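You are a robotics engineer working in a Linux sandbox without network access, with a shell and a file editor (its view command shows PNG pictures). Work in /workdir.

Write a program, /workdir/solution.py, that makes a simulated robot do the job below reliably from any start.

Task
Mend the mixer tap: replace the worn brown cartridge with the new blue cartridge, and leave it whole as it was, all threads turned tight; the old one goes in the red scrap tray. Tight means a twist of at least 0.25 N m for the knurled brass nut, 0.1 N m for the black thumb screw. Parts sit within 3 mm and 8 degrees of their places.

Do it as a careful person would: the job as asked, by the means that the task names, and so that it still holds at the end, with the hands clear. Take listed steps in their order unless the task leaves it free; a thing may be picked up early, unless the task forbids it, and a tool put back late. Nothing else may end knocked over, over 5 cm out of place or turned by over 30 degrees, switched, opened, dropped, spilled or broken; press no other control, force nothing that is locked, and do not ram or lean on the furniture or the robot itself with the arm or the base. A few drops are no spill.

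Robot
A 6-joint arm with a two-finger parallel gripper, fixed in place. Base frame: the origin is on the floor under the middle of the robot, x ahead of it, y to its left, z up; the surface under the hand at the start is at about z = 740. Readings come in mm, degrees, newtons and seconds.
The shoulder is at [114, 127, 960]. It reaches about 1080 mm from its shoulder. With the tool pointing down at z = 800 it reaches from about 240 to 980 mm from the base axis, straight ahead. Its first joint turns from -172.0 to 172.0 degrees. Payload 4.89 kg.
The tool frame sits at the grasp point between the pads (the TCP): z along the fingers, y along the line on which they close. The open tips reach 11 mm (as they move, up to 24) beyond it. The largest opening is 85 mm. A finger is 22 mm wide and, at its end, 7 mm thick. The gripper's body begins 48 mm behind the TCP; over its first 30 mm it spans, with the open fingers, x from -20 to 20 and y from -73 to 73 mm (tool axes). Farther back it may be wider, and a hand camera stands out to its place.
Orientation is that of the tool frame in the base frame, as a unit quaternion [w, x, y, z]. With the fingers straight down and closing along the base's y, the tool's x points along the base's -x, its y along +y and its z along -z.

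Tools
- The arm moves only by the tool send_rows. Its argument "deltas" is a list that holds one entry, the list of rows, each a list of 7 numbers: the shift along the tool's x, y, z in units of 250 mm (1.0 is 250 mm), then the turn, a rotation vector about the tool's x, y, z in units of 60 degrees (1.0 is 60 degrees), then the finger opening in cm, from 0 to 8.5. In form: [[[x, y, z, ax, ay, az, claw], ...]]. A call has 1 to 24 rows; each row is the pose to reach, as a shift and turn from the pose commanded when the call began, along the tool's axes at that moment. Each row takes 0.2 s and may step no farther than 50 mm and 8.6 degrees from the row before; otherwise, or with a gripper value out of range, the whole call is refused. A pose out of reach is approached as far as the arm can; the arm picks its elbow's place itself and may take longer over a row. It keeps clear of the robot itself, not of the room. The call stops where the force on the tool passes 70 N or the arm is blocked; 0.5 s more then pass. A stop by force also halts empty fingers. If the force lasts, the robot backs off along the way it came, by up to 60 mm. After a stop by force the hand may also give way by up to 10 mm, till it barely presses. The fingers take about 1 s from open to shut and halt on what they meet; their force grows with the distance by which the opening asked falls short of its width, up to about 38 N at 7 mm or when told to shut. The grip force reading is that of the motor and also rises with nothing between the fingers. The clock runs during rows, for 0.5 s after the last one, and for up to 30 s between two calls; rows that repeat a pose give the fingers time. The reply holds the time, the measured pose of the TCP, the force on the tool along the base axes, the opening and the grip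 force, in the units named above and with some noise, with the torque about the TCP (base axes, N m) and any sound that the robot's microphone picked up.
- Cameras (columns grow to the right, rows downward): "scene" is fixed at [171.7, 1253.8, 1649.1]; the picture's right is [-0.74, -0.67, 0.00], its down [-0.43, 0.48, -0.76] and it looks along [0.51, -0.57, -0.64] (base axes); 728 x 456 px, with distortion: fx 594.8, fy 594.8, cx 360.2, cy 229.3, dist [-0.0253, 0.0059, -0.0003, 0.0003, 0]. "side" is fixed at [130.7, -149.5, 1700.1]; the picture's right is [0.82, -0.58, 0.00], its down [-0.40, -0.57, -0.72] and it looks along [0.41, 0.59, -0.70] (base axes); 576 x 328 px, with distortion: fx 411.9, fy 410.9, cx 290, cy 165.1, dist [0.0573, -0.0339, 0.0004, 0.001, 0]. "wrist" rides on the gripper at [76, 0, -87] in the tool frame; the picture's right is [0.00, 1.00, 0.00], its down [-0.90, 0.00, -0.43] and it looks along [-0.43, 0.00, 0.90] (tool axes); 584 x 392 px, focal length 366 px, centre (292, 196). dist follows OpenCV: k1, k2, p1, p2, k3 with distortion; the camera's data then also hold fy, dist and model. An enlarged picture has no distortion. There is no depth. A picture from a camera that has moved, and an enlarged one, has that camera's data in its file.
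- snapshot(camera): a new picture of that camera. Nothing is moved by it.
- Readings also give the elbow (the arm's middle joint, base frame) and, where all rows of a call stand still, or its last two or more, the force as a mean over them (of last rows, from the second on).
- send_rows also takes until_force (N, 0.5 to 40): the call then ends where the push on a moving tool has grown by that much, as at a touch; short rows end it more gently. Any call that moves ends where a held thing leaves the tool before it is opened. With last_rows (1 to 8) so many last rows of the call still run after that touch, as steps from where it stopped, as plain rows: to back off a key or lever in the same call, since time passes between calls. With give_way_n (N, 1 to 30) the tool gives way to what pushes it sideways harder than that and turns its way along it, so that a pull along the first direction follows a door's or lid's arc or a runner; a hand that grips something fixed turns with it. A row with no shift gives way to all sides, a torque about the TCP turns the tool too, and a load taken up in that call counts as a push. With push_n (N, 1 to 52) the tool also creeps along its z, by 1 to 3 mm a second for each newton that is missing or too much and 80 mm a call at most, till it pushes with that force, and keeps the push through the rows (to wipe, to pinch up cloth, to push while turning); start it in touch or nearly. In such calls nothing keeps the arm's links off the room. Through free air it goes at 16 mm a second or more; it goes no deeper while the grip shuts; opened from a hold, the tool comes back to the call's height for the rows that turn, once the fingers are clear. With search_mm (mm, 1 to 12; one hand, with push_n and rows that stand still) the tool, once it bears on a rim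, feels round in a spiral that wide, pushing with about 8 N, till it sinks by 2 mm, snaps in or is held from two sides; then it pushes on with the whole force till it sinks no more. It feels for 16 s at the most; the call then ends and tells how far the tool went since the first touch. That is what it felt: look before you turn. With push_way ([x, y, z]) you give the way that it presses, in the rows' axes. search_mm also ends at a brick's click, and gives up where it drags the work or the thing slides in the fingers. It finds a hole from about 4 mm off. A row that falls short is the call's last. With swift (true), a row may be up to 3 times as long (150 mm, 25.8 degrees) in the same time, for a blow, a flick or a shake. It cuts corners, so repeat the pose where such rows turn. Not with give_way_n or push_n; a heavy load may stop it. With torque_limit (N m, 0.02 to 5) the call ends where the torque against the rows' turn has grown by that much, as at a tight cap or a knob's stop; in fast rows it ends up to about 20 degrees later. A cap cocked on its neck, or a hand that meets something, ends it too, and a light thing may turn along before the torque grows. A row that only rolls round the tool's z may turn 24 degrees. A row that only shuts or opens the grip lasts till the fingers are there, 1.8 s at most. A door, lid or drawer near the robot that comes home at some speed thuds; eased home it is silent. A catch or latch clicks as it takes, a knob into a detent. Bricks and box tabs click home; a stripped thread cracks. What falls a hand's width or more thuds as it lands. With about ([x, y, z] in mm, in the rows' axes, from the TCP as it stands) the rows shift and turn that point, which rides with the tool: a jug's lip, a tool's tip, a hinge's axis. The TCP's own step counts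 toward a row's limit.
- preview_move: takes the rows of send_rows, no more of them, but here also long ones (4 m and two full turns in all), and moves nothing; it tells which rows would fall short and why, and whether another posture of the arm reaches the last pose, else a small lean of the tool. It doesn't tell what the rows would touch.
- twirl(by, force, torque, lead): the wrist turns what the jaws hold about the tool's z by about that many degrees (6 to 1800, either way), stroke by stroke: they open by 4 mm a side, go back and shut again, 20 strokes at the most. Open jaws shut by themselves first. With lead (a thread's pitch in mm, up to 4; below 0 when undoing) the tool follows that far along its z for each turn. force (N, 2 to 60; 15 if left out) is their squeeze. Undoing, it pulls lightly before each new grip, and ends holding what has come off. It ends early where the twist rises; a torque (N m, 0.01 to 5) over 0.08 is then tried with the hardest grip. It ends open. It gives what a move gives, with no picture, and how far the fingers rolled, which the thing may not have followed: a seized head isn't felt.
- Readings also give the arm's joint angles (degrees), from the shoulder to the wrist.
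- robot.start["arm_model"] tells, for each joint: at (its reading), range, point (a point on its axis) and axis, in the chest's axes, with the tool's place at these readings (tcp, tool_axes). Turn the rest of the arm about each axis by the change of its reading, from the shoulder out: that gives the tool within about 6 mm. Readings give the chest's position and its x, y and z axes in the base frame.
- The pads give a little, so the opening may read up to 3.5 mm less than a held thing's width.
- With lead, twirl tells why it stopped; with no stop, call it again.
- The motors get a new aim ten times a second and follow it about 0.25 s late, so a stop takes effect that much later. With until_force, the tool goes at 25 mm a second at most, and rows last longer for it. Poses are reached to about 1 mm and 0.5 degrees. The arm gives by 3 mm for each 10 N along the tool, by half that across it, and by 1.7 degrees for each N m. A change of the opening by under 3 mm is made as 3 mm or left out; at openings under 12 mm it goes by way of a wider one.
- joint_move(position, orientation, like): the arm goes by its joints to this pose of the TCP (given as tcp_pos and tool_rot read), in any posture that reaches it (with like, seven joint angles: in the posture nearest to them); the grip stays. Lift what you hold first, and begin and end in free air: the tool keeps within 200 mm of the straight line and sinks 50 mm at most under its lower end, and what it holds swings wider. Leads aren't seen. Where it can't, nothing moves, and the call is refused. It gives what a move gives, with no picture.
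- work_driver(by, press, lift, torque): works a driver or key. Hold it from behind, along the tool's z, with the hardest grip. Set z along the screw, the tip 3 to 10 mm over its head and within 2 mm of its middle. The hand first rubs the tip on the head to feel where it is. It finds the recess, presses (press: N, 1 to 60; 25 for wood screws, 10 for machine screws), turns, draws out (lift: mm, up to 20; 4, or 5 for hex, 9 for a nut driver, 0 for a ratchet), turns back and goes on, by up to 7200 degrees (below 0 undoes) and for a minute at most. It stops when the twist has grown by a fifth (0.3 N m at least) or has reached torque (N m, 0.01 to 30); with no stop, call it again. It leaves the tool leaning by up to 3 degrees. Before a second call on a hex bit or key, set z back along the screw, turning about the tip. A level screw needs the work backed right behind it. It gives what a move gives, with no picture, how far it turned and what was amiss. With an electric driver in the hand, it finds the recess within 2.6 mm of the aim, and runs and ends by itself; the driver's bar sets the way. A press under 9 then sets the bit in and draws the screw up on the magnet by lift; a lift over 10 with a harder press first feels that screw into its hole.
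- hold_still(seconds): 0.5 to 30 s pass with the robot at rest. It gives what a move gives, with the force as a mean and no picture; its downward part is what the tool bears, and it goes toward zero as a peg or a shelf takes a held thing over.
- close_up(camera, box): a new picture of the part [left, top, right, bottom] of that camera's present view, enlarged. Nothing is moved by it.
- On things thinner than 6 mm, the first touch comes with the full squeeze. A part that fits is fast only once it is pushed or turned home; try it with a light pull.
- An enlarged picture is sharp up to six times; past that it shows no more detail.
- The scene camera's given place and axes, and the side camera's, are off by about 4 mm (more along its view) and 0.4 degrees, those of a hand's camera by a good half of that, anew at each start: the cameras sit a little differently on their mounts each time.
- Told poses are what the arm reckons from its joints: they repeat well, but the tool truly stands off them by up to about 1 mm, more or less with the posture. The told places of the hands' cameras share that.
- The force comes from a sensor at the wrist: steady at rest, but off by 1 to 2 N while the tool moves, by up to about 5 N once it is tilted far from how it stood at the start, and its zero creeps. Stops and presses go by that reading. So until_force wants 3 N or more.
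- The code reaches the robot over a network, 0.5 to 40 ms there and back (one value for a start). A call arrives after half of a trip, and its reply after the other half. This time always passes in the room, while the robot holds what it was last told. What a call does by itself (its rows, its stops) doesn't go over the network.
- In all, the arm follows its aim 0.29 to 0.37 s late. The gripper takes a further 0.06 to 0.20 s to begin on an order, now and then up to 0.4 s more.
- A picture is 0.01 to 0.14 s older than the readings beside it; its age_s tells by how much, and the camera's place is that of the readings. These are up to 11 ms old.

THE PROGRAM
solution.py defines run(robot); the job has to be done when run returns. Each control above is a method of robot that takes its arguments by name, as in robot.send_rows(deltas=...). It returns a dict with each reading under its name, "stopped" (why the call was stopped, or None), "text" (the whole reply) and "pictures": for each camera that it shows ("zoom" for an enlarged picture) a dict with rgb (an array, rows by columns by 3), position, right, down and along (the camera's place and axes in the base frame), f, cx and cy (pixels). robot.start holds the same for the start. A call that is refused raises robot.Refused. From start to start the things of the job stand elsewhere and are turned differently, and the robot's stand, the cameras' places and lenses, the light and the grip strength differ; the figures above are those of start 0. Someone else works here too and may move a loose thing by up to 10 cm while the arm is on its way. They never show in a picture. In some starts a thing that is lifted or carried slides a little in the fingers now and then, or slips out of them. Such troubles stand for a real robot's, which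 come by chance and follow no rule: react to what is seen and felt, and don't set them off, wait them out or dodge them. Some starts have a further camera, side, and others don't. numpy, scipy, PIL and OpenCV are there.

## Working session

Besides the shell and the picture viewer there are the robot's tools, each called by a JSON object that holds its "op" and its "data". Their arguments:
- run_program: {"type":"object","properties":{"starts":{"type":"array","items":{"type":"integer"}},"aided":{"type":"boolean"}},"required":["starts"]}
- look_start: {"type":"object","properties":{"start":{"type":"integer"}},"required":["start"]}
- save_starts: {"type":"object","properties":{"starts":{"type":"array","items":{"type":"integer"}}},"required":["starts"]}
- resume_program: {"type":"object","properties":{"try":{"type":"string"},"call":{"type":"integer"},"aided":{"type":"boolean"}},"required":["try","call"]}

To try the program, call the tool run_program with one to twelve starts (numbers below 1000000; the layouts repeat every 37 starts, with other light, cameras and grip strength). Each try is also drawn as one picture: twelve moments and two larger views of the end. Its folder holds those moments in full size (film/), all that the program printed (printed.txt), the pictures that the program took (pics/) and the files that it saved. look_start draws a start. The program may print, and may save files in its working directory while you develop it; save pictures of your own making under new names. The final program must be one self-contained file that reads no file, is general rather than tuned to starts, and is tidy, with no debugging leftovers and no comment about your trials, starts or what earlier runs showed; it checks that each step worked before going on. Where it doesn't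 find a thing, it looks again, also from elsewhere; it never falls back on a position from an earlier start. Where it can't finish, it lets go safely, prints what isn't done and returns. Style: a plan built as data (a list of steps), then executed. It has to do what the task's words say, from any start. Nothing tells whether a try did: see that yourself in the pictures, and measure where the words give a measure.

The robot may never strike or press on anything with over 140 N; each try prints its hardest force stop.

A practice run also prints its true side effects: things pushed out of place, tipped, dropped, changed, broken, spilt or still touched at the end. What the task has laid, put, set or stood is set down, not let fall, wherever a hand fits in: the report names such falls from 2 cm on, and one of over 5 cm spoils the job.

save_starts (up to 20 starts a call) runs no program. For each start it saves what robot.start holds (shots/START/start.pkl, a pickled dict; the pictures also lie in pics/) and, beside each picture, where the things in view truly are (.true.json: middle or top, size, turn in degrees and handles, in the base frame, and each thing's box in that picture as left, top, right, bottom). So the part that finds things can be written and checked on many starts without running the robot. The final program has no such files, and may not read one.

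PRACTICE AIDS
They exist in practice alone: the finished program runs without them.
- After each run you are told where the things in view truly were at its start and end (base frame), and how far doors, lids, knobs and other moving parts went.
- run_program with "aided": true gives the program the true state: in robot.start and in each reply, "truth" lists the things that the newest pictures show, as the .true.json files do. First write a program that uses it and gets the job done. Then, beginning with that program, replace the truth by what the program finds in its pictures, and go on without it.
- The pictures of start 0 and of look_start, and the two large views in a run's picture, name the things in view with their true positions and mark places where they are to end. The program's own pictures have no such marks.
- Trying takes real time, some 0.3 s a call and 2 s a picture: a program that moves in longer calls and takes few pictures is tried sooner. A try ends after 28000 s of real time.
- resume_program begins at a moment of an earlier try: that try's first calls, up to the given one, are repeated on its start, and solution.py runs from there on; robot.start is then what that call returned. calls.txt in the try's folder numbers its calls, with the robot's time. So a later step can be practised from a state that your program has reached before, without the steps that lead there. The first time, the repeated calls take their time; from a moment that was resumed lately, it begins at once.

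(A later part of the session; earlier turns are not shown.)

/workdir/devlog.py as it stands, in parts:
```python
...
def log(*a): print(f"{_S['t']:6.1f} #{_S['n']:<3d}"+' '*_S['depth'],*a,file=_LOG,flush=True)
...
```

{"op": "run_program", "data": {"starts": [10,32,28,30,4,8,9,11], "aided": true}}

```text
start 10: the program ran to its end; ended at 694 s after 512 calls; force stops 0; side effects: mx lever is still touched; picture: runs/019_start10/film.png
truly, at the start (base frame, mm): mixer tap middle [712.0, 563.0, 794.0], turned -52.0 degrees; blue cartridge middle [765.0, 376.0, 778.0], turned 80.0 degrees; tap lever middle [707.0, 559.0, 879.0], turned -52.0 degrees; chrome cover middle [736.0, 581.0, 845.0], turned -52.0 degrees; black thumb screw middle [736.0, 581.0, 884.0], turned -52.0 degrees; scrap top [708.0, 277.0, 753.0], turned 94.0 degrees
truly, at the end (base frame, mm): mixer tap middle [712.0, 562.0, 794.0], turned -52.0 degrees; blue cartridge middle [735.0, 580.0, 850.0], turned -52.0 degrees; tap lever middle [706.0, 560.0, 917.0], turned -55.0 degrees; chrome cover middle [736.0, 581.0, 845.0], turned -52.0 degrees; black thumb screw middle [735.0, 580.0, 923.0], turned 155.0 degrees; worn brown cartridge middle [708.0, 277.0, 782.0], turned -169.0 degrees; scrap top [708.0, 276.0, 753.0], turned 94.0 degrees; green work board middle [722.0, 509.0, 754.0], turned -85.0 degrees; red scrap tray middle [708.0, 276.0, 760.0], turned 94.0 degrees; leaflet middle [1020.0, 880.0, 873.0], turned -89.0 degrees; orange t-shirt middle [736.0, 973.0, 770.0], its own corners (two of the hem, then the upper outer ends) [[704.0, 962.0, 748.0], [730.0, 955.0, 741.0], [794.0, 887.0, 741.0], [709.0, 1073.0, 742.0]], the middle of its top edge [780.0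, 990.0, 742.0], 22% lying open
Could not press on the cover: the cover hasn't snapped on.
Could not put on the lever: the lever doesn't go on: it stands 2.0 mm high.
Could not put on the lever: the lever doesn't go on: it stands 2.2 mm high.
Could not put on the lever: the lever doesn't go on: it stands 12.4 mm high.
Could not put on the lever: the lever doesn't go on: it stands 2.0 mm high.
Not done: put on the lever; turn the thumb screw tight; take the hand clear.

start 32: the program ran to its end; ended at 497 s after 370 calls; force stops 0; side effects: mx cartridge is still touched; picture: runs/019_start32/film.png
truly, at the start (base frame, mm): mixer tap middle [826.0, 392.0, 794.0], turned -85.0 degrees; blue cartridge middle [965.0, 332.0, 778.0], turned 135.0 degrees; tap lever middle [820.0, 391.0, 879.0], turned -85.0 degrees; chrome cover middle [856.0, 394.0, 845.0], turned -85.0 degrees; black thumb screw middle [856.0, 394.0, 884.0], turned -85.0 degrees; scrap top [829.0, 100.0, 753.0], turned -89.0 degrees
truly, at the end (base frame, mm): mixer tap middle [826.0, 392.0, 794.0], turned -85.0 degrees; blue cartridge middle [836.0, 391.0, 888.0], turned -89.0 degrees; tap lever middle [838.0, 268.0, 757.0], turned -80.0 degrees; knurled brass nut middle [930.0, 226.0, 763.0], turned -23.0 degrees; chrome cover middle [793.0, 514.0, 767.0], turned -86.0 degrees; black thumb screw middle [870.0, 274.0, 772.0], turned 131.0 degrees; worn brown cartridge middle [829.0, 102.0, 782.0], turned 177.0 degrees; scrap top [829.0, 101.0, 753.0], turned -89.0 degrees; green work board middle [870.0, 346.0, 754.0], turned -89.0 degrees; red scrap tray middle [829.0, 101.0, 760.0], turned -89.0 degrees
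Could not put in the new cartridge: the new cartridge doesn't go on: it stands 18.2 mm high.
Could not put in the new cartridge: the new cartridge doesn't go on: it stands 18.2 mm high.
Could not put in the new cartridge: the new cartridge doesn't go on: it stands 18.5 mm high.
Could not put in the new cartridge: the new cartridge doesn't go on: it stands 18.3 mm high.
Not done: put in the new cartridge; screw the nut on tight; press on the cover; put on the lever; turn the thumb screw tight; take the hand clear.

start 28: the program ran to its end; ended at 536 s after 407 calls; force stops 0; side effects: mx lever is still touched; picture: runs/019_start28/film.png
truly, at the start (base frame, mm): mixer tap middle [684.0, 288.0, 794.0], turned -85.0 degrees; blue cartridge middle [749.0, 416.0, 778.0], turned 69.0 degrees; tap lever middle [678.0, 288.0, 879.0], turned -85.0 degrees; chrome cover middle [714.0, 291.0, 845.0], turned -85.0 degrees; black thumb screw middle [714.0, 291.0, 884.0], turned -85.0 degrees; scrap top [690.0, 78.0, 753.0], turned -87.0 degrees; red scrap tray middle [690.0, 78.0, 760.0], turned -87.0 degrees
truly, at the end (base frame, mm): mixer tap middle [684.0, 288.0, 794.0], turned -85.0 degrees; blue cartridge middle [713.0, 291.0, 850.0], turned -85.0 degrees; tap lever middle [680.0, 289.0, 918.0], turned -87.0 degrees; chrome cover middle [714.0, 291.0, 845.0], turned -85.0 degrees; black thumb screw middle [716.0, 290.0, 924.0], turned 128.0 degrees; worn brown cartridge middle [691.0, 80.0, 782.0], turned 175.0 degrees; scrap top [690.0, 78.0, 753.0], turned -87.0 degrees; green work board middle [722.0, 326.0, 754.0], turned -87.0 degrees; red scrap tray middle [690.0, 78.0, 760.0], turned -87.0 degrees
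Could not put on the lever: the lever doesn't go on: it stands 2.2 mm high.
Could not put on the lever: the lever doesn't go on: it stands 13.3 mm high.
Could not put on the lever: the lever doesn't go on: it stands 3.9 mm high.
Could not put on the lever: the lever doesn't go on: it stands 13.4 mm high.
Not done: put on the lever; turn the thumb screw tight; take the hand clear.

start 30: the program ran to its end; ended at 656 s after 462 calls; force stops 0; side effects: none; picture: runs/019_start30/film.png
truly, at the start (base frame, mm): mixer tap middle [714.0, 381.0, 794.0], turned -87.0 degrees; blue cartridge middle [854.0, 370.0, 778.0], turned 115.0 degrees; tap lever middle [708.0, 381.0, 879.0], turned -87.0 degrees; chrome cover middle [744.0, 383.0, 845.0], turned -87.0 degrees; black thumb screw middle [744.0, 383.0, 884.0], turned -87.0 degrees; scrap top [751.0, 84.0, 753.0], turned -87.0 degrees
truly, at the end (base frame, mm): mixer tap middle [714.0, 381.0, 794.0], turned -87.0 degrees; blue cartridge middle [742.0, 382.0, 850.0], turned -86.0 degrees; tap lever middle [707.0, 380.0, 879.0], turned -86.0 degrees; chrome cover middle [744.0, 383.0, 845.0], turned -87.0 degrees; black thumb screw middle [744.0, 383.0, 884.0], turned 121.0 degrees; worn brown cartridge middle [755.0, 87.0, 782.0], turned 175.0 degrees; scrap top [750.0, 84.0, 753.0], turned -87.0 degrees; green work board middle [784.0, 331.0, 754.0], turned -87.0 degrees; red scrap tray middle [750.0, 84.0, 760.0], turned -87.0 degrees
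Could not press on the cover: the cover is no longer where it was.
Could not put on the lever: the lever doesn't go on: it stands 4.2 mm high.
Could not put on the lever: the lever doesn't go on: it stands 12.2 mm high.
The tap is mended.

start 4: the program ran to its end; ended at 571 s after 411 calls; force stops 0; side effects: mx lever is still touched; picture: runs/019_start4/film.png
truly, at the start (base frame, mm): mixer tap middle [754.0, 477.0, 794.0], turned -42.0 degrees; blue cartridge middle [721.0, 342.0, 778.0], turned 177.0 degrees; tap lever middle [750.0, 473.0, 879.0], turned -42.0 degrees; chrome cover middle [774.0, 500.0, 845.0], turned -42.0 degrees; black thumb screw middle [774.0, 500.0, 884.0], turned -42.0 degrees; scrap top [704.0, 215.0, 753.0], turned 110.0 degrees; red scrap tray middle [704.0, 215.0, 760.0], turned 110.0 degrees
truly, at the end (base frame, mm): mixer tap middle [755.0, 477.0, 794.0], turned -42.0 degrees; blue cartridge middle [774.0, 499.0, 850.0], turned -41.0 degrees; tap lever middle [752.0, 473.0, 918.0], turned -41.0 degrees; chrome cover middle [775.0, 500.0, 845.0], turned -43.0 degrees; black thumb screw middle [776.0, 500.0, 923.0], turned 169.0 degrees; worn brown cartridge middle [706.0, 217.0, 782.0], turned -174.0 degrees; scrap top [704.0, 215.0, 753.0], turned 110.0 degrees; green work board middle [748.0, 439.0, 754.0], turned -91.0 degrees; red scrap tray middle [704.0, 215.0, 760.0], turned 110.0 degrees
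Could not put on the lever: the lever doesn't go on: it stands 7.1 mm high.
Could not put on the lever: the lever doesn't go on: it stands 12.7 mm high.
Could not put on the lever: the lever doesn't go on: it stands 12.6 mm high.
Could not put on the lever: the lever doesn't go on: it stands 4.3 mm high.
Not done: put on the lever; turn the thumb screw tight; take the hand clear.

start 8: the program ran to its end; ended at 556 s after 412 calls; force stops 0; side effects: mx lever is still touched; picture: runs/019_start8/film.png
truly, at the start (base frame, mm): mixer tap middle [744.0, 366.0, 794.0], turned -87.0 degrees; blue cartridge middle [695.0, 265.0, 778.0], turned -85.0 degrees; tap lever middle [738.0, 366.0, 879.0], turned -87.0 degrees; chrome cover middle [774.0, 367.0, 845.0], turned -87.0 degrees; black thumb screw middle [774.0, 367.0, 884.0], turned -87.0 degrees; scrap top [734.0, 178.0, 753.0], turned -156.0 degrees
truly, at the end (base frame, mm): mixer tap middle [744.0, 366.0, 794.0], turned -87.0 degrees; blue cartridge middle [773.0, 368.0, 850.0], turned -87.0 degrees; tap lever middle [740.0, 368.0, 918.0], turned -90.0 degrees; chrome cover middle [774.0, 368.0, 845.0], turned -87.0 degrees; black thumb screw middle [776.0, 368.0, 923.0], turned 121.0 degrees; worn brown cartridge middle [735.0, 180.0, 782.0], turned -177.0 degrees; scrap top [734.0, 178.0, 753.0], turned -156.0 degrees; green work board middle [729.0, 404.0, 754.0], turned -85.0 degrees; red scrap tray middle [734.0, 178.0, 760.0], turned -156.0 degrees
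Could not put on the lever: the lever doesn't go on: it stands 11.5 mm high.
Could not put on the lever: the lever doesn't go on: it stands 11.7 mm high.
Could not put on the lever: the lever doesn't go on: it stands 2.1 mm high.
Could not put on the lever: the lever doesn't go on: it stands 12.6 mm high.
Not done: put on the lever; turn the thumb screw tight; take the hand clear.

start 9: the program ran to its end; ended at 560 s after 414 calls; force stops 0; side effects: mx lever is still touched; picture: runs/019_start9/film.png
truly, at the start (base frame, mm): mixer tap middle [753.0, 438.0, 794.0], turned -50.0 degrees; blue cartridge middle [802.0, 236.0, 778.0], turned 115.0 degrees; tap lever middle [748.0, 434.0, 879.0], turned -50.0 degrees; chrome cover middle [776.0, 457.0, 845.0], turned -50.0 degrees; black thumb screw middle [776.0, 457.0, 884.0], turned -50.0 degrees; scrap top [748.0, 126.0, 753.0], turned -88.0 degrees
truly, at the end (base frame, mm): mixer tap middle [753.0, 437.0, 794.0], turned -50.0 degrees; blue cartridge middle [775.0, 455.0, 850.0], turned -49.0 degrees; tap lever middle [751.0, 432.0, 917.0], turned -46.0 degrees; chrome cover middle [776.0, 457.0, 845.0], turned -51.0 degrees; black thumb screw middle [777.0, 457.0, 923.0], turned 165.0 degrees; worn brown cartridge middle [749.0, 127.0, 782.0], turned 178.0 degrees; scrap top [748.0, 125.0, 753.0], turned -88.0 degrees; green work board middle [785.0, 372.0, 754.0], turned -88.0 degrees; red scrap tray middle [748.0, 125.0, 760.0], turned -88.0 degrees; orange t-shirt middle [786.0, 823.0, 770.0], its own corners (two of the hem, then the upper outer ends) [[754.0, 812.0, 748.0], [780.0, 805.0, 741.0], [844.0, 737.0, 741.0], [759.0, 923.0, 742.0]], the middle of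 its top edge [830.0, 840.0, 742.0], 22% lying open; leaflet middle [1047.0, 752.0, 873.0], turned -91.0 degrees
Could not screw the nut on tight: the nut doesn't go on: it stands 9.2 mm high.
Could not put on the lever: the lever doesn't go on: it stands 3.3 mm high.
Could not put on the lever: the lever doesn't go on: it stands 13.7 mm high.
Could not put on the lever: the lever doesn't go on: it stands 12.8 mm high.
Could not put on the lever: the lever doesn't go on: it stands 13.6 mm high.
Not done: put on the lever; turn the thumb screw tight; take the hand clear.

start 11: the program ran to its end; ended at 409 s after 272 calls; force stops 0; side effects: none; picture: runs/019_start11/film.png
truly, at the start (base frame, mm): mixer tap middle [701.0, 510.0, 794.0], turned -68.0 degrees; blue cartridge middle [769.0, 380.0, 778.0], turned 172.0 degrees; tap lever middle [695.0, 508.0, 879.0], turned -68.0 degrees; chrome cover middle [729.0, 522.0, 845.0], turned -68.0 degrees; black thumb screw middle [729.0, 522.0, 884.0], turned -68.0 degrees; scrap top [667.0, 222.0, 753.0], turned -91.0 degrees
truly, at the end (base frame, mm): mixer tap middle [701.0, 511.0, 794.0], turned -68.0 degrees; blue cartridge middle [738.0, 345.0, 761.0], turned -44.0 degrees; tap lever middle [655.0, 613.0, 757.0], turned -53.0 degrees; knurled brass nut middle [772.0, 297.0, 763.0], turned -10.0 degrees; chrome cover middle [703.0, 377.0, 767.0], turned -92.0 degrees; black thumb screw middle [681.0, 633.0, 772.0], turned 157.0 degrees; worn brown cartridge middle [667.0, 223.0, 782.0], turned -173.0 degrees; scrap top [667.0, 222.0, 753.0], turned -91.0 degrees; green work board middle [717.0, 465.0, 754.0], turned -91.0 degrees
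Could not put in the new cartridge: the arm was stopped in row 4: the held thing left the tool; the commanded pose is now the measured one.
Could not put in the new cartridge: the new cartridge is nowhere to be seen.
Could not put in the new cartridge: the new cartridge can't be made out.
Could not put in the new cartridge: the new cartridge is nowhere to be seen.
Not done: put in the new cartridge; screw the nut on tight; press on the cover; put on the lever; turn the thumb screw tight; take the hand clear.
```

```bash
cd /workdir; cat > lg.sh <<'EOF'
#!/bin/bash
# lg.sh run from-pattern lines [raw]
f=$(ls -d runs/$1*)/log.txt
if [ -n "$4" ]; then sed -n "/$2/,\$p" $f | grep -v "settle\|spot\|close_up\|snapshot\|> inspect\|> measure\|> locate" | head -$3 | sed 's/, 0\.0, 0\.0, 0\.0,/,0,0,0,/; s/  */ /g; s/; the.*//; s/force on the tool changed.*/F/' | cut -c1-185
else sed -n "/$2/,\$p" $f | grep -v "  \.\|settle\|spot\|> inspect\|> measure\|> locate" | head -$3 | sed 's/  */ /g' | cut -c1-185; fi
EOF
chmod +x lg.sh; ./lg.sh 019_start28 "> offer lever" 75 raw
```

```text
 448.9 #330 > offer lever
 448.9 #330 > take lever
 452.3 #331 .4 [-24.1, 125.2, -0.0, -0.0, -0.0, 3.8, 60.0] p[678.4, 414.6, 930.1] j0.2 F[-0.1, -0.1, 0.4] T0.0 g60.0
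 452.3 #333 < measure True s0.75 lever at [680.94 412.42 753.24] h144.0 lean16.0 | err[0.33 0.4 0.12] 1.0 tilt16
 452.3 #333 < locate s0.75 lever at [680.94 412.42 753.24] h144.0 lean16.0 | err[0.33 0.4 0.12] 1.0 tilt16
 452.3 #333 > surround lever
 453.8 #334 .2 [0.0,0,0,0, 0.0, 43.3, 46.0] p[677.7, 414.1, 929.6] j43.7 F[-0.5, -0.2, 0.3] T0.01 g46.0
 455.2 #335 .4 [3.9, 1.5, 0.0, 2.2, -15.9, 16.0, 46.0] p[675.1, 416.9, 930.2] j63.7 F[-0.2, 0.2, 0.0] T0.0 g46.0
 456.6 #336 .4 [32.3, 0.0, 112.7, -0.0, -0.0, -0.0, 46.0] p[674.8, 416.8, 812.5] j63.7 F[0.2, 0.1, 0.8] T0.0 g46.0
 456.6 #337 < measure True s0.68 lever at [680.91 411.99 752.86] h143.4 lean16.0 | err[ 0.55 0.31 -0.26] 0.4 tilt16
 459.2 #338 .9 [9.5, -0.0, 33.2, 0.0, 0.0, -0.0, 46.0] {'until_force': 4.0} p[675.2, 416.8, 778.2] j63.7 F[-0.4, 0.1, 1.2] T-0.01 g46.0
 460.0 #339 .1 [-0.2, -0.5, 0.3, 0.0, 0.0, -0.0, 46.0] p[675.2, 416.8, 778.4] j63.7 F[-0.4, -0.1, 1.3] T0.0 g46.0
 460.8 #340 .1 [-0.1, -0.5, 0.5, 0.0, 0.0, -0.0, 46.0] p[674.9, 415.4, 777.2] j63.6 F[-0.3, 0.4, 0.9] T-0.01 g46.0
 461.6 #341 .1 [0.1, 0.9, -0.8, -0.0, 0.0, -0.0, 46.0] p[675.3, 417.0, 778.3] j63.7 F[-0.4, 0.2, 0.7] T0.0 g46.0
 462.4 #342 .1 [-0.2, -0.7, 0.4, -0.0, 0.0, 0.0, 46.0] p[674.9, 415.5, 778.4] j63.6 F[-0.3, 0.0, 0.5] T0.01 g46.0
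 463.4 #343 .2 [0.0,0,0,0, 0.0, 0.0, 46.0] p[674.8, 415.5, 778.4] j63.6 F[-0.44, -0.02, 0.87] T0.0 g46.0
 464.8 #344 .1 [0.0,0,0,0, 0.0, 0.0, 0.0] p[674.8, 415.5, 778.6] j63.6 F[-0.47, 0.0, 1.06] T0.0 g31.9
 464.8 #344 > lift lever
 465.8 #345 TRUTH tap lever [649.0, 435.0, 757.0] #344 -> [649.0, 435.0, 764.0] -127.0 16
 465.8 #345 TRUTH black thumb screw [675.0, 415.0, 772.0] #344 -> [675.0, 415.0, 779.0] 85.0 16
 465.8 #345 .2 [-2.2, 0.0, -7.7, -0.0, 0.0, 0.0, 0.0] {'until_force': 7} p[675.0, 415.5, 785.7] j63.6 F[-0.3, 0.2, -0.5] T-0.01 g31.9
 467.7 #346 TRUTH tap lever [649.0, 435.0, 764.0] #345 -> [649.0, 435.0, 908.0] -127.0 16
 467.7 #346 TRUTH black thumb screw [675.0, 415.0, 779.0] #345 -> [675.0, 415.0, 923.0] 85.0 16
 467.7 #346 .7 [-39.6, 0.0, -138.0, -0.0, 0.0, 0.0, 0.0] p[674.8, 415.8, 929.3] j63.6 F[-0.2, 0.6, -0.9] T-0.02 g31.9
 467.7 #347 < inspect True s0.87 lever at [680.8 411.75 904.45] h142.6 lean18.0 rel[ -0.09 -0.2 -25.89 0.33 1.94 -1.23] | err[ 0.65 0.54 -1.03] -0.4 tilt16
 469.1 #348 TRUTH tap lever [649.0, 435.0, 908.0] #347 -> [641.0, 411.0, 911.0] -87.0 17
 469.1 #348 .2 [0.0,0,0,0, 0.0, -41.2, 0.0] p[674.8, 415.8, 929.6] j22.4 F[0.2, 0.2, -0.1] T-0.01 g31.9
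 471.7 #349 TRUTH tap lever [641.0, 411.0, 911.0] #348 -> [713.0, 238.0, 918.0] -85.0 1
 471.7 #349 TRUTH black thumb screw [675.0, 415.0, 923.0] #348 -> [749.0, 242.0, 924.0] 129.0 1
 471.7 #349 .6 [-54.6, -177.3, 45.3, -10.6, 11.9, -1.0, 0.0] p[750.5, 241.4, 930.0] j2.6 F[-0.4, -0.1, -0.4] T-0.01 g31.9
 471.7 #351 < measure True s0.74 tap at [715.17 291.83 748.76] h-174.7 lean0.0 | err[ 1.6 1.1 -0.24] 0.3 tilt0
 471.7 #351 < locate s0.74 tap at [715.17 291.83 748.76] h-174.7 lean0.0 | err[ 1.6 1.1 -0.24] 0.3 tilt0
 475.2 #352 TRUTH tap lever [713.0, 238.0, 918.0] #351 -> [679.0, 289.0, 919.0] -84.0 1
 475.2 #352 TRUTH black thumb screw [749.0, 242.0, 923.0] #351 -> [715.0, 292.0, 923.0] 129.0 1
 475.2 #352 .3 [28.6, 54.9, -0.0, -0.3, 1.9, -0.3, 0.0] p[716.4, 292.2, 929.2] j6.4 F[-0.6, 0.3, -0.6] T0.02 g31.9
 475.2 #353 < inspect True s0.86 lever at [715.51 292.65 903.15] h-174.5 lean0.4 rel[ -0.1 -0.39 -26.07 0.64 2.22 -1.05] | err[ 0.13 1.23 -1.46] -0.5 tilt1
 477.2 #354 TRUTH tap lever [679.0, 288.0, 919.0] #353 -> [679.0, 288.0, 898.0] -84.0 1
 477.2 #354 TRUTH black thumb screw [715.0, 292.0, 923.0] #353 -> [715.0, 291.0, 903.0] 129.0 1
 477.2 #354 .6 [-0.3, -1.0, 20.4, -0.3, 0.3, 0.2, 0.0] {'until_force': 4.0} p[716.3, 291.5, 908.9] j6.4 F[-0.6, 0.1, 0.2] T0.03 g31.9
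 478.2 #355 .2 [0.0,0,0,0, 0.0, 0.0, 0.0] p[716.3, 291.5, 909.0] j6.4 F[-0.56, 0.17, -0.03] T0.03 g31.9
 482.0 #356 TRUTH tap lever [679.0, 288.0, 898.0] #355 -> [679.0, 288.0, 879.0] -84.0 1
 482.0 #356 TRUTH black thumb screw [715.0, 291.0, 903.0] #355 -> [714.0, 291.0, 887.0] 130.0 0
 482.0 #356 .15 [-0.8, -0.2, 21.6, 0.0, 0.0, -0.0, 0.0] {'until_force': 4.0} p[716.2, 291.2, 890.5] j6.4 F[-0.3, 0.4, 0.4] T0.02 g31.9 stopped in row 15: the F
 482.0 #357 < inspect True s0.72 lever at [712.88 291.83 865.95] h-173.0 lean3.8 rel[ 2.35 -0.86 -24.66 -0.47 -1.61 0.44] | err[-1.33 -0.71 3.74] 1.0 tilt1
 482.0 #357 ! offer the lever doesn't go on: it stands 2.2 mm high [('tap lever', [679.0, 288.0, 879.0], -84.0, 1, 357)]
 482.0 #357 > recover
 483.2 #358 .2 [0.0,0,0,0, 0.0, 0.0, 0.0] p[716.1, 291.2, 890.5] j6.4 F[-0.24, 0.4, 0.34] T0.02 g31.9
 485.4 #359 TRUTH tap lever [679.0, 288.0, 879.0] #358 -> [679.0, 288.0, 918.0] -84.0 0
 485.4 #359 TRUTH black thumb screw [714.0, 291.0, 887.0] #358 -> [715.0, 291.0, 924.0] 130.0 0
 485.4 #359 .8 [1.5, 0.5, -39.5, 0.0, 0.0, -0.0, 0.0] {'until_force': 20} p[715.9, 291.6, 930.2] j6.4 F[-0.3, 0.6, -0.9] T0.01 g31.9
 485.4 #359 > offer lever
 485.4 #359 > take lever
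 486.9 #360 TRUTH tap lever [679.0, 288.0, 918.0] #359 -> [712.0, 236.0, 916.0] -86.0 2
 486.9 #360 TRUTH black thumb screw [715.0, 291.0, 924.0] #359 -> [748.0, 239.0, 923.0] 128.0 2
 486.9 #360 .3 [-26.9, -55.1, -1.7, 0.6, -2.2, 1.6, 0.0] p[748.9, 238.7, 929.6] j3.7 F[-0.7, 0.7, -0.3] T0.0 g31.9
 486.9 #362 < measure True s0.73 tap at [715.2 291.67 748.69] h-175.0 lean0.0 | err[ 1.61 1.07 -0.31] 0.0 tilt0
 486.9 #362 < locate s0.73 tap at [715.2 291.67 748.69] h-175.0 lean0.0 | err[ 1.61 1.07 -0.31] 0.0 tilt0
 489.8 #363 TRUTH tap lever [712.0, 236.0, 916.0] #362 -> [680.0, 289.0, 915.0] -86.0 4
 489.8 #363 TRUTH black thumb screw [748.0, 239.0, 923.0] #362 -> [715.0, 291.0, 923.0] 128.0 4
 489.8 #363 .3 [27.9, 54.2, 0.0, 0.5, -1.6, 0.1, 0.0] p[716.3, 290.9, 929.6] j8.9 F[-0.4, -0.3, -0.8] T0.01 g31.9
 489.8 #364 < inspect True s0.89 lever at [716.25 291.41 903.85] h-176.4 lean3.6 rel[ 0.77 -0.75 -25.73 -0.57 1.85 -0.93] | err[-1. 0.08 1.06] -0.4 tilt4
 490.8 #365 .1 [-0.6, 0.4, -0.4, 0.0, 3.5, -1.5, 0.0] p[717.8, 291.8, 930.3] j7.2 F[-0.6, 0.4, -0.6] T0.02 g31.9
 492.6 #366 TRUTH tap lever [680.0, 288.0, 918.0] #365 -> [679.0, 287.0, 897.0] -85.0 1
 492.6 #366 TRUTH black thumb screw [717.0, 291.0, 924.0] #365 -> [715.0, 290.0, 902.0] 129.0 1
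 492.6 #366 .6 [0.3, -0.2, 21.9, -0.0, -0.0, 0.0, 0.0] {'until_force': 4.0} p[716.6, 290.9, 908.7] j7.1 F[-0.5, 0.3, -0.2] T0.02 g31.9
 493.4 #367 .1 [-0.4, 0.5, 0.3, -0.0, -0.0, -0.0, 0.0] p[716.4, 291.8, 908.3] j7.2 F[-0.2, 0.3, -0.7] T0.03 g31.9
 494.1 #368 .1 [-0.5, -0.4, -0.1, -0.0, -0.0, -0.0, 0.0] p[717.5, 291.4, 908.1] j7.2 F[-0.2, 0.2, -0.5] T0.0 g31.9
 494.9 #369 .1 [0.6, 0.1, -0.3, -0.0, -0.0, -0.0, 0.0] p[716.8, 290.8, 908.6] j7.1 F[0.3, 0.2, -0.7] T-0.01 g31.9
 495.8 #370 .1 [-0.2, 0.6, 0.2, -0.0, -0.0, -0.0, 0.0] p[716.9, 292.4, 908.4] j7.2 F[-0.5, 0.3, -1.0] T0.01 g31.9
 496.7 #371 .2 [0.0,0,0,0, 0.0, 0.0, 0.0] p[716.9, 292.3, 908.5] j7.2 F[-0.31, 0.32, -0.65] T0.01 g31.9
 498.6 #372 TRUTH tap lever [680.0, 289.0, 897.0] #371 -> [679.0, 288.0, 891.0] -85.0 1
 498.6 #372 TRUTH black thumb screw [716.0, 292.0, 902.0] #371 -> [715.0, 292.0, 896.0] 129.0 1
 498.6 #372 .15 [-0.7, 0.2, 21.5, -0.0, -0.0, -0.0, 0.0] {'until_force': 4.0} p[716.4, 292.1, 902.8] j7.2 F[-0.5, 0.4, -0.4] T-0.01 g31.9 stopped in row 7: the F
 498.6 #373 < inspect True s0.88 lever at [715.18 292.32 876.99] h-175.3 lean0.4 rel[ 0.29 -0.66 -25.83 -0.58 2.33 -1.45] | err[-0.28 1.32 0.26] -0.3 tilt1
 498.6 #373 ! offer the lever doesn't go on: it stands 13.3 mm high [('tap lever', [679.0, 288.0, 891.0], -85.0, 1, 373)]
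```

```bash
cd /workdir && sed -i 's/grep -v "settle\\|spot\\|close_up/grep -v "TRUTH\\|settle\\|spot\\|close_up/; s/grep -v "  \\.\\|settle/grep -v "TRUTH\\|  \\.\\|settle/' lg.sh; for s in 4 8 9 10 30; do echo == $s; ./lg.sh 019_start$s "> offer lever" 60 | grep "inspect\|measure.*tap\|!" | cut -c6-170 | head -12; done
```

```text
== 4
9 #354 < inspect True s0.84 lever at [821.73 357.26 905.63] h-133.7 lean17.8 rel[ -0.65 0.59 -25.64 0.27 1.8 0.03] | err[ 0.6 -0.01 -0.73] 0.3 tilt16
2 #357 < measure True s0.75 tap at [775.85 499.49 748.84] h-133.0 lean0.0 | err[ 0.61 0.75 -0.16] -1.0 tilt0
0 #359 < inspect True s0.86 lever at [774.83 498.5 904.33] h-133.6 lean0.5 rel[ -0.09 0.58 -25.88 0.3 1.41 -0.83] | err[-0.3 -0.8 -0.85] -0.6 tilt1
7 #364 < inspect True s0.85 lever at [775.66 499.51 870.94] h-131.6 lean0.1 rel[ -0.37 0.81 -25.66 0.44 1.49 0.33] | err[ 0.41 -0.8 -0.62] 0.4 tilt1
7 #364 ! offer the lever doesn't go on: it stands 7.1 mm high [('tap lever', [751.0, 473.0, 886.0], -42.0, 1, 364)]
5 #369 < measure True s0.76 tap at [775.8 499.6 748.92] h-133.7 lean0.0 | err[ 0.28 1.12 -0.08] -1.7 tilt0
4 #371 < inspect True s0.86 lever at [776.63 499.97 905.25] h-134.6 lean0.3 rel[ -0.03 0.71 -25.46 0.31 1.42 -0.74] | err[ 0.04 -0.08 -0.28] -0.6 tilt1
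0 #380 < inspect True s0.86 lever at [776.07 499.49 876.58] h-133.5 lean0.2 rel[ -0.25 0.76 -25.72 0.26 1.44 -0.7 ] | err[-0.11 -0.93 -0.89] -0.5 tilt1
0 #380 ! offer the lever doesn't go on: it stands 12.7 mm high [('tap lever', [751.0, 474.0, 892.0], -43.0, 1, 380)]
8 #385 < measure True s0.76 tap at [775.87 499.36 748.93] h-133.5 lean0.0 | err[ 0.41 0.83 -0.07] -1.5 tilt0
6 #387 < inspect True s0.84 lever at [776.04 499.12 904.52] h-133.7 lean0.1 rel[ -0.16 0.6 -25.78 0.24 1.52 -0.69] | err[-0.18 -0.3 -1.05] -0.7 tilt1
6 #394 < inspect True s0.83 lever at [776.11 499.64 876.55] h-135.2 lean0.3 rel[ -0.47 0.73 -25.44 0.26 1.79 -2.42] | err[-0.86 -0.11 -0.12] -2.2 tilt1
== 8
6 #354 < inspect True s0.79 lever at [799.91 490.38 904.09] h174.7 lean17.6 rel[ -0.1 -0.68 -26.62 -0.49 1.99 -0.05] | err[ 0.88 0.83 -1.15] -0.3 tilt16
6 #357 < measure True s0.75 tap at [775.05 368.69 748.84] h-177.3 lean0.0 | err[ 1.38 1.29 -0.16] -0.3 tilt0
6 #359 < inspect True s0.82 lever at [775.16 369.22 902.78] h-177.0 lean0.1 rel[ 0.05 -0.76 -26.53 -0.63 1.95 0.27] | err[-0.25 1.3 -1.64] 0.0 tilt2
1 #367 < inspect True s0.83 lever at [775.23 368.37 875.31] h-177.6 lean0.2 rel[ -0.21 -0.61 -26.99 -0.83 1.94 0.22] | err[-0.21 0.8 -1.1 ] -0.6 tilt2
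1 #367 ! offer the lever doesn't go on: it stands 11.5 mm high [('tap lever', [739.0, 366.0, 891.0], -87.0, 2, 367)]
7 #372 < measure True s0.75 tap at [775.28 368.75 748.75] h-177.4 lean0.0 | err[ 1.62 1.38 -0.25] -0.4 tilt0
8 #374 < inspect True s0.82 lever at [775.63 369.01 904.13] h-177.3 lean1.8 rel[ -0.1 -0.59 -26.58 -0.67 3.89 0.44] | err[-0.27 0.26 -0.54] -0.3 tilt1
8 #379 < inspect True s0.82 lever at [775.16 368.95 875.49] h-177.2 lean0.2 rel[ -0.2 -0.5 -26.85 -0.66 4.08 0.52] | err[-0.34 1.13 -1.12] -0.2 tilt1
8 #379 ! offer the lever doesn't go on: it stands 11.7 mm high [('tap lever', [739.0, 366.0, 891.0], -87.0, 1, 379)]
3 #384 < measure True s0.76 tap at [775.17 368.8 748.86] h-177.4 lean0.0 | err[ 1.5 1.44 -0.14] -0.4 tilt0
4 #386 < inspect True s0.85 lever at [775.27 368.6 903.88] h-176.7 lean0.2 rel[ -0.32 -0.53 -26.25 -0.53 3.88 1. ] | err[-0.13 0.51 -0.52] 0.3 tilt1
8 #394 < inspect True s0.67 lever at [772.01 368.6 866. ] h-176.2 lean5.4 rel[ 2.84 -0.62 -24.96 -1.09 -1.3 1.98] | err[-0.9 0.12 4.82] 0.8 tilt1
== 9
9 #362 < inspect True s0.87 lever at [861.51 364.86 904.9 ] h-163.7 lean18.0 rel[ -0.82 0.14 -26.58 -0.91 1.85 0.74] | err[-0.06 -0.32 -1.58] 0.3 tilt16
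9 #365 < measure True s0.77 tap at [775.99 456.5 748.68] h-141.3 lean0.0 | err[-0.21 0.95 -0.32] -1.3 tilt0
8 #367 < inspect True s0.89 lever at [776.03 456.98 903.45] h-141.7 lean0.1 rel[ -0.85 -0.1 -26.34 -1.1 1.48 0.34] | err[-0.6 0.38 -0.99] -0.7 tilt1
6 #372 < inspect True s0.87 lever at [775.01 455.98 866.97] h-141.3 lean1.1 rel[ 0.11 -0.21 -26.14 -0.92 0.47 0.29] | err[-1.26 -0.64 0.17] -0.3 tilt1
6 #372 ! offer the lever doesn't go on: it stands 3.3 mm high [('tap lever', [748.0, 434.0, 882.0], -51.0, 1, 372)]
6 #377 < measure True s0.79 tap at [776.15 456.62 748.67] h-141.1 lean0.0 | err[ 0.03 0.98 -0.33] -1.1 tilt0
4 #379 < inspect True s0.87 lever at [775.88 455.68 903.92] h-140.7 lean0.4 rel[ -0.05 0.2 -26.29 -0.44 0.59 0.61] | err[-0.42 -0.34 0.47] 0.3 tilt1
4 #383 < inspect True s0.90 lever at [776.22 456.74 877.33] h-141.6 lean0.1 rel[ -0.23 0.03 -26.27 -0.27 0.78 0.31] | err[-0.41 0.06 0.77] -0.6 tilt0
4 #383 ! offer the lever doesn't go on: it stands 13.7 mm high [('tap lever', [748.0, 434.0, 891.0], -51.0, 0, 383)]
9 #388 < measure True s0.76 tap at [776.12 456.73 748.71] h-141.4 lean0.0 | err[-0.08 1.2 -0.29] -1.4 tilt0
8 #390 < inspect True s0.88 lever at [775.7 456.91 903.75] h-143.0 lean0.2 rel[ 0.1 -0.02 -26.35 -0.4 0.64 -1.21] | err[-1.42 0.98 0.38] -2.0 tilt0
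2 #399 < inspect True s0.89 lever at [775.91 456.35 876.55] h-141.5 lean0.0 rel[ -0.51 0.03 -25.95 -0.35 0.81 -1.28] | err[-1.65 0.63 0.07] -2.5 tilt0
== 10
2 #387 < inspect True s0.83 lever at [800.77 470.99 904.04] h-157.9 lean17.3 rel[ 0.11 0.49 -26.98 -0.07 1.28 -1.13] | err[-0.48 0.18 -0.99] -0.9 tilt16
5 #394 < inspect True s0.81 lever at [802.08 473.56 773.47] h-157.1 lean16.9 rel[ -0.41 0.91 -26.73 -0.16 2.04 -0.87] | err[ 0.02 -0.66 -1.24] -0.1 tilt15
4 #412 < inspect True s0.83 lever at [801.58 473.68 904.95] h-156.8 lean17.8 rel[ -0.16 0.58 -26.34 1.13 1.57 -1.84] | err[-0.45 -0.72 -1.39] 0.2 tilt17
3 #415 < measure True s0.68 tap at [735.99 580.31 749.28] h-142.8 lean0.0 | err[0.32 0.37 0.28] -0.8 tilt0
4 #418 < inspect True s0.88 lever at [735.16 580.17 903.57] h-143.5 lean0.4 rel[ 0.16 0.19 -26.14 0.88 1.57 -2.4 ] | err[-1.22 -0.62 -0.14] -0.5 tilt1
8 #426 < inspect True s0.65 lever at [733.86 578.54 866.29] h-141.8 lean4.9 rel[ 3.34 0.2 -24.59 1.11 -3.71 -1.28] | err[-1.77 -2.14 4.87] 1.2 tilt0
8 #426 ! offer the lever doesn't go on: it stands 2.0 mm high [('tap lever', [708.0, 559.0, 879.0], -53.0, 0, 426)]
8 #432 < measure True s0.71 tap at [736.04 580.54 749.19] h-143.0 lean0.0 | err[0.32 0.66 0.19] -1.0 tilt0
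0 #435 < inspect True s0.83 lever at [738.88 582.4 903.33] h-143.7 lean6.4 rel[ 0.03 0.41 -26.03 1.03 2.44 -1.84] | err[-0.63 -1.05 -0.32] 0.3 tilt5
6 #444 < inspect True s0.64 lever at [733.97 578.65 866.37] h-142.1 lean4.5 rel[ 3.09 0.54 -24.45 0.83 -2.48 -1.18] | err[-1.8 -2.04 4.71] 0.9 tilt0
6 #444 ! offer the lever doesn't go on: it stands 2.2 mm high [('tap lever', [708.0, 559.0, 879.0], -53.0, 0, 444)]
6 #450 < measure True s0.72 tap at [736.01 580.4 749.11] h-142.9 lean0.0 | err[0.32 0.5 0.11] -0.9 tilt0
== 30
3 #353 < inspect True s0.87 lever at [753.48 258.34 905.23] h-139.7 lean17.6 rel[ -0.33 -0.3 -26.19 -0.93 1.51 0.72] | err[-0.3 -0.12 -1. ] 0.3 tilt17
7 #356 < measure True s0.76 tap at [743.79 383. 748.37] h-177.7 lean0.0 | err[ 0.12 0.79 -0.63] -0.7 tilt0
4 #358 < inspect True s0.81 lever at [743.63 383.24 903.72] h-177.4 lean1.2 rel[ -0.71 0.05 -26.48 -0.75 2.73 0.48] | err[-0.13 -0.37 -1.56] -0.4 tilt1
0 #367 < inspect True s0.81 lever at [743.58 382.8 867.62] h-177.9 lean0.2 rel[ -0.44 -0.03 -26.39 -0.81 2.34 0.45] | err[-0.84 0.51 -1.76] 0.1 tilt2
0 #367 ! offer the lever doesn't go on: it stands 4.2 mm high [('tap lever', [708.0, 381.0, 884.0], -88.0, 2, 367)]
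0 #372 < measure True s0.77 tap at [743.76 383.07 748.4 ] h-177.5 lean0.0 | err[ 0.09 0.77 -0.6 ] -0.5 tilt0
9 #374 < inspect True s0.86 lever at [742.94 384.16 903.92] h-177.4 lean0.3 rel[ -0.18 0.01 -26.3 -0.71 1.98 0.58] | err[-0.44 0.46 -1.38] -0.4 tilt2
9 #380 < inspect True s0.87 lever at [744.14 382.93 875.55] h-177.6 lean0.2 rel[ -0.49 -0.1 -26.25 -0.85 2.19 0.32] | err[-0.3 0.39 -0.87] -0.6 tilt2
9 #380 ! offer the lever doesn't go on: it stands 12.2 mm high [('tap lever', [708.0, 381.0, 891.0], -87.0, 2, 380)]
5 #385 < measure True s0.76 tap at [743.83 383.05 748.63] h-177.5 lean0.0 | err[ 0.15 0.76 -0.37] -0.5 tilt0
3 #387 < inspect True s0.88 lever at [743.49 383.59 903.72] h-177.4 lean0.3 rel[ -0.04 -0.07 -26.4 -0.71 1.78 0.67] | err[-0.89 -0.06 -0.59] -0.4 tilt1
0 #392 < inspect True s0.60 lever at [743.62 382.81 864.36] h-177.2 lean0.7 rel[ -0.03 0.07 -25.95 -0.12 2.07 0.87] | err[-0.96 0.14 -0.42] -0.2 tilt0
```

```bash
cd /workdir && echo == 32; ./lg.sh 019_start32 "> offer new" 40 | grep -v "locate"| cut -c6-190; echo == 11;  sed -n '/> offer new/,$p' runs/019_start11/log.txt | grep -v "settle\|spot\|> inspect\|> measure\|> locate" | sed 's/  */ /g' | cut -c6-190 | grep -n "" | sed -n 12,40p
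```

```text
== 32
0 #177 > offer new cartridge
0 #177 > take new cartridge
4 #180 < measure True s0.95 new cartridge at [963.27 332.04 748.68] h45.6 lean0.0 | err[-0.68 1.11 -0.32] 0.6 tilt0
4 #180 > surround new cartridge
4 #183 < measure True s0.99 new cartridge at [963.85 331.79 748.51] h45.9 lean0.0 | err[-0.11 0.87 -0.49] 0.9 tilt0
2 #189 > lift new cartridge
2 #192 < inspect True s0.96 new cartridge at [963.49 331.42 859.49] h45.7 lean0.1 rel[ 14.82 0.04 -69.1 24.97 0.11 -178.2 ] | err[0.54 0.46 0.5 ] 0.7 tilt0
2 #192 > lay_aside new cartridge
7 #194 > set_down new cartridge
7 #197 < inspect True s0.99 new cartridge at [871.63 526.62 769.31] h24.9 lean0.6 rel[ 14.73 -0.12 -68.68 -24.07 0.13 178.33] | err[-0.22 1.04 0.33] -0.1 tilt0
1 #201 > take new cartridge
0 #205 < measure True s0.97 new cartridge at [871.43 527.05 748.79] h24.8 lean0.0 | err[-0.21 0.68 -0.21] -0.2 tilt0
0 #205 > surround new cartridge
4 #208 < measure True s0.99 new cartridge at [872.05 526.75 748.67] h25.0 lean0.0 | err[ 0.41 0.38 -0.33] -0.0 tilt0
2 #211 > lift new cartridge
2 #214 < inspect True s0.94 new cartridge at [872.13 526.5 860.34] h26.7 lean1.0 rel[ 13.51 0.31 -68.16 23.39 0.7 -176.69] | err[0.01 0.31 0.35] 1.7 tilt1
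0 #218 < measure True s0.97 tap at [855.94 395.22 749.07] h-175.0 lean0.0 | err[0.35 0.63 0.07] -0.0 tilt0
1 #220 < inspect True s0.92 new cartridge at [839.13 397.11 860.18] h-178.5 lean9.1 rel[ 14.43 0.83 -68.52 24.26 0.55 -177.14] | err[0.09 0.89 0.59] 1.5 tilt9
9 #232 < inspect True s0.95 new cartridge at [842.57 393. 839.25] h-177.1 lean8.8 rel[ 14.91 0.61 -68.7 25.18 0.07 -176.04] | err[-0.36 0.6 -0.33] 1.9 tilt8
9 #232 ! offer the new cartridge doesn't go on: it stands 18.2 mm high [('blue cartridge', [837.0, 392.0, 868.0], -89.0, 8, 232)]
9 #232 > recover
9 #234 > offer new cartridge
9 #234 > take new cartridge
9 #234 > lay_aside new cartridge
1 #237 > set_down new cartridge
0 #240 < inspect True s0.99 new cartridge at [872.7 528.06 769.12] h26.3 lean1.2 rel[ 13.52 0.17 -68.32 23.44 0.34 -177.34] | err[-0.49 0.47 0.15] 1.3 tilt0
4 #244 > take new cartridge
2 #248 < measure True s0.98 new cartridge at [871.59 527.09 748.87] h26.8 lean0.0 | err[-0.07 0.77 -0.13] 0.8 tilt0
2 #248 > surround new cartridge
4 #251 < measure True s0.99 new cartridge at [872.29 526.61 748.73] h26.7 lean0.0 | err[ 0.63 0.28 -0.27] 0.7 tilt0
8 #259 > lift new cartridge
8 #262 < inspect True s0.96 new cartridge at [872.69 526.75 859.76] h26.0 lean0.9 rel[ 12.6 -0.76 -68.57 -23.23 0.73 177.57] | err[-0.15 1.01 0.78] -0.0 tilt1
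6 #266 < measure True s0.97 tap at [856.06 395.16 749.04] h-175.1 lean0.0 | err[0.47 0.6 0.04] -0.1 tilt0
7 #268 < inspect True s0.87 new cartridge at [839.71 396.57 860.19] h-179.4 lean9.0 rel[ 13.61 -0.08 -68.29 -24.31 0.77 177.47] | err[-0.29 0.83 0.6 ] -0.4 tilt9
4 #280 < inspect True s0.92 new cartridge at [842.49 393.42 839.28] h-177.5 lean8.7 rel[ 13.76 -0.18 -68.92 25.29 -1.12 -177.97] | err[-0.39 1.11 -0.28] 0.5 tilt8
== 11
12:4 #180 < measure True s0.98 new cartridge at [769.6 378.47 748.63] h82.6 lean0.0 | err[-0.21 -0.04 -0.37] 0.6 tilt0
13:7 #181 .5 [0.0, 0.0, 20.0, 0.0, -0.0, 0.0, 22.0] {'until_force': 4.0} p[769.5, 378.1, 817.2] j26.0 F[0.2, 0.3, 0.7] T-0.02 g20.4
14:7 #182 .2 [0.0, 0.0, 0.0, 0.0, 0.0, 0.0, 22.0] p[769.6, 378.1, 817.4] j26.0 F[0.03, 0.29, 0.64] T-0.02 g20.4
15:1 #183 .1 [0.0, 0.0, 0.0, 0.0, 0.0, 0.0, 0.0] p[769.6, 378.1, 817.4] j26.0 F[0.07, 0.37, 0.66] T-0.02 g8.2
16:1 #183 > lift new cartridge
17:1 #184 TRUTH blue cartridge [770.0, 380.0, 778.0] #183 -> [770.0, 380.0, 785.0] 172.0 0
18:1 #184 .2 [0.0, 0.0, -8.0, 0.0, -0.0, 0.0, 0.0] {'until_force': 7} p[769.6, 378.1, 824.8] j26.0 F[-0.1, 0.0, -0.3] T-0.05 g8.2
19:0 #185 TRUTH blue cartridge [770.0, 380.0, 785.0] #184 -> [770.0, 380.0, 891.0] 172.0 0
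20:0 #185 .6 [-0.0, -0.0, -104.8, 0.0, -0.0, 0.0, 0.0] p[769.2, 378.2, 930.2] j26.0 F[0.2, 0.4, 0.1] T-0.05 g8.2
21:0 #186 .close_up {'camera': 'wrist', 'box': [182, 159, 408, 310]}
22:0 #186 < inspect True s0.92 new cartridge at [770.4 378.36 861.25] h80.9 lean0.5 rel[ -0.9 -0.3 -68.96 0.11 0.35 -91.69] | err[ 0.47 0. -0.76] -1.1 tilt0
23:7 #187 TRUTH blue cartridge [770.0, 380.0, 891.0] #186 -> [738.0, 345.0, 761.0] -44.0 90
24:7 #187 .4 [0.0, 0.0, 0.0, 0.0, 0.0, -87.9, 0.0] p[769.6, 377.7, 929.8] j-62.0 F[0.1, 0.3, 0.2] T-0.04 g0.0 heard: thud stopped in row 4: the held thing left the tool; the commanded pose
25:7 #187 ! locate the arm was stopped in row 4: the held thing left the tool; the commanded pose is now the measured one [('mixer tap', [701.0, 511.0, 794.0], -68.0, 0, 187)]
26:7 #187 ! offer the arm was stopped in row 4: the held thing left the tool; the commanded pose is now the measured one [('blue cartridge', [738.0, 345.0, 761.0], -44.0, 90, 187)]
27:7 #187 > recover
28:7 #188 .2 [0.0, 0.0, 0.0, 0.0, 0.0, 0.0, 0.0] p[769.6, 377.7, 929.8] j-62.0 F[-0.04, 0.39, 0.04] T-0.03 g0.0
29:9 #189 .1 [0.0, 0.0, 0.0, 0.0, 0.0, 0.0, 12.0] p[769.5, 377.8, 929.8] j-62.0 F[-0.02, 0.43, 0.03] T-0.04 g11.9
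30:7 #190 .1 [0.0, 0.0, -0.2, 0.0, 0.0, -0.0, 12.0] {'until_force': 20} p[769.5, 377.7, 929.8] j-61.9 F[0.1, 0.7, 0.0] T-0.04 g11.9
31:7 #190 > offer new cartridge
32:7 #190 > take new cartridge
33:8 #191 .2 [0.0, 0.0, 0.0, 0.0, 0.0, 41.9, 12.0] p[769.5, 377.7, 929.8] j-19.7 F[-0.4, 0.4, -0.2] T-0.04 g11.9
34:2 #192 .4 [0.8, 2.6, 0.0, 0.0, 0.0, 19.8, 12.0] p[767.9, 379.0, 930.2] j0.0 F[0.3, -0.1, 0.1] T-0.04 g11.9
35:2 #193 .snapshot {'camera': 'wrist'}
36:2 #194 .close_up {'camera': 'wrist', 'box': [221, 100, 357, 191]}
37:2 #194 < measure False s0.15 new cartridge at [769.48 378.83 749. ] h168.7 lean0.0 | err[30. 34.13 17. ] -57.3 tilt90
38:1 #195 .2 [0.0, 0.0, 0.0, 0.0, 0.0, 40.0, 12.0] p[767.8, 379.1, 930.2] j39.9 F[0.1, 0.5, 0.3] T-0.03 g11.9
39:6 #196 .4 [0.0, 0.0, 0.0, -0.0, -0.0, 20.0, 12.0] p[767.8, 379.2, 930.2] j59.6 F[0.1, 0.0, 0.3] T-0.02 g11.9
40:6 #197 .snapshot {'camera': 'wrist'}
```

```bash
cd /workdir && sed -n '371,373p' runs/019_start28/calls.txt | cut -c1-150; sed -n '/> offer new/,$p' runs/019_start32/log.txt | grep "#21[5-9] \|#22[0-3] " | grep "  \." | cut -c1-260; cp solution.py sol_019.py; cat > solution.py <<'EOF'
def run(robot):
    s=robot.start; print(s['tcp_pos'])
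    r=robot.send_rows(deltas=[[[0,0,0,0,0,0,0]]*3],push_n=10,search_mm=2)
    print(r['text'][:900])
    print([(t['name'],t['centre'],t['yaw'],t['tilt']) for t in r['truth'] if t['name'] in('tap lever','mixer tap')])
    r=robot.send_rows(deltas=[[[0,0,0,0,0,0,0]]*2])
    print(r['tcp_pos'],r['mean force'],r['time_s'])
EOF
```

```text
371 496.7 s send_rows
372 498.6 s send_rows
373 498.7 s close_up
 315.3 #215     .6 [0.0, 0.0, 0.0, 0.0, 0.0, -139.0, 0.0]  p[866.7, 524.2, 929.5] j-138.7 F[0.0, -0.1, -1.1] T-0.01 g8.1
 317.0 #216     .5 [-14.7, 135.2, -28.6, -9.0, -13.3, -13.8, 0.0]  p[811.5, 396.6, 930.3] j-159.1 F[-0.3, 0.2, 0.0] T-0.01 g8.1
 317.0 #217     .snapshot {'camera': 'wrist'}
 317.0 #218      .close_up {'camera': 'wrist', 'box': [183, 10, 402, 157]}
 319.1 #219    .4 [48.9, -0.9, 0.0, -1.4, -15.0, -5.4, 0.0]  p[832.6, 396.5, 929.9] j-162.6 F[0.1, 0.3, -0.6] T0.01 g8.1 out of reach, approached as far as the arm can: row 2 (row 2: the arm 
 319.1 #220     .close_up {'camera': 'wrist', 'box': [166, 133, 421, 304]}
 320.1 #221    .2 [27.7, 1.4, -3.3, -1.0, -9.0, -3.4, 0.0]  p[832.9, 395.6, 929.5] j-162.5 F[-0.4, 0.2, -0.4] T0.02 g8.1 out of reach, approached as far as the arm can: row 1 (row 1: joint 3 
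 321.0 #222    .2 [27.3, 0.4, -3.8, -0.7, -8.7, -3.5, 0.0]  p[832.7, 395.5, 929.4] j-162.7 F[-0.2, 0.0, -0.2] T0.03 g8.1 out of reach, approached as far as the arm can: row 1 (row 1: joint 3 
 321.9 #223    .2 [27.5, 0.4, -4.1, -1.0, -8.3, -3.4, 0.0]  p[832.5, 394.8, 929.3] j-162.8 F[-0.3, 0.9, -0.2] T0.03 g8.1 out of reach, approached as far as the arm can: row 1 (row 1: joint 3 
```

{"op": "resume_program", "data": {"try": "019_start28", "call": 372, "aided": true}}

```text
start 28: the program ran to its end; ended at 506 s after 2 calls; force stops 0; side effects: mx lever is still touched; picture: runs/020_start28/film.png
truly, at the start (base frame, mm): mixer tap middle [684.0, 288.0, 794.0], turned -85.0 degrees; blue cartridge middle [749.0, 416.0, 778.0], turned 69.0 degrees; tap lever middle [678.0, 288.0, 879.0], turned -85.0 degrees; chrome cover middle [714.0, 291.0, 845.0], turned -85.0 degrees; black thumb screw middle [714.0, 291.0, 884.0], turned -85.0 degrees; scrap top [690.0, 78.0, 753.0], turned -87.0 degrees; red scrap tray middle [690.0, 78.0, 760.0], turned -87.0 degrees
truly, at the end (base frame, mm): mixer tap middle [684.0, 288.0, 794.0], turned -85.0 degrees; blue cartridge middle [713.0, 291.0, 850.0], turned -85.0 degrees; tap lever middle [678.0, 287.0, 878.0], turned -85.0 degrees; chrome cover middle [714.0, 291.0, 845.0], turned -85.0 degrees; black thumb screw middle [714.0, 291.0, 887.0], turned 130.0 degrees; worn brown cartridge middle [691.0, 80.0, 782.0], turned 175.0 degrees; scrap top [690.0, 78.0, 753.0], turned -87.0 degrees; green work board middle [722.0, 326.0, 754.0], turned -87.0 degrees; red scrap tray middle [690.0, 78.0, 760.0], turned -87.0 degrees
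[716.4, 291.9, 902.6]
time_s: 504.7
tcp_pos: [715.8, 290.9, 890.6]
tool_rot: [-0.013, -0.055, 0.998, -0.003]
force: [0.2, 0.5, -0.5]
mean force: [-0.86, -0.63, 6.5]
wrist_torque: [-0.04, -0.02, 0.03]
finger_gap: 31.9
grasp_force: 45.8
joint angles: [13.2, 36.9, 0.0, 77.9, 113.3, 90.0, 6.9]
elbow: [307.0, 64.9, 1300.0]
joints allow a turn about the tool's z of: [160.0, -180.0]
the tool went since the first touch: [-0.4, -0.8, 0.0]
chest position: [0.0, -0.1, 960.1]
chest axes: [[1.0, 0.0, 0.0], [0.0, 1.0, 0.0], [0.0, 0.0, 1.0]]
stopped in row 3: it sank and bears again, or is held from two sides; the commanded pose is now the measured one
[('mixer tap', [684.0, 288.0, 794.0], -85.0, 0), ('tap lever', [678.0, 287.0, 878.0], -85.0, 1)]
[715.8, 290.9, 890.6] [0.1, 0.61, -0.13] 505.7
```

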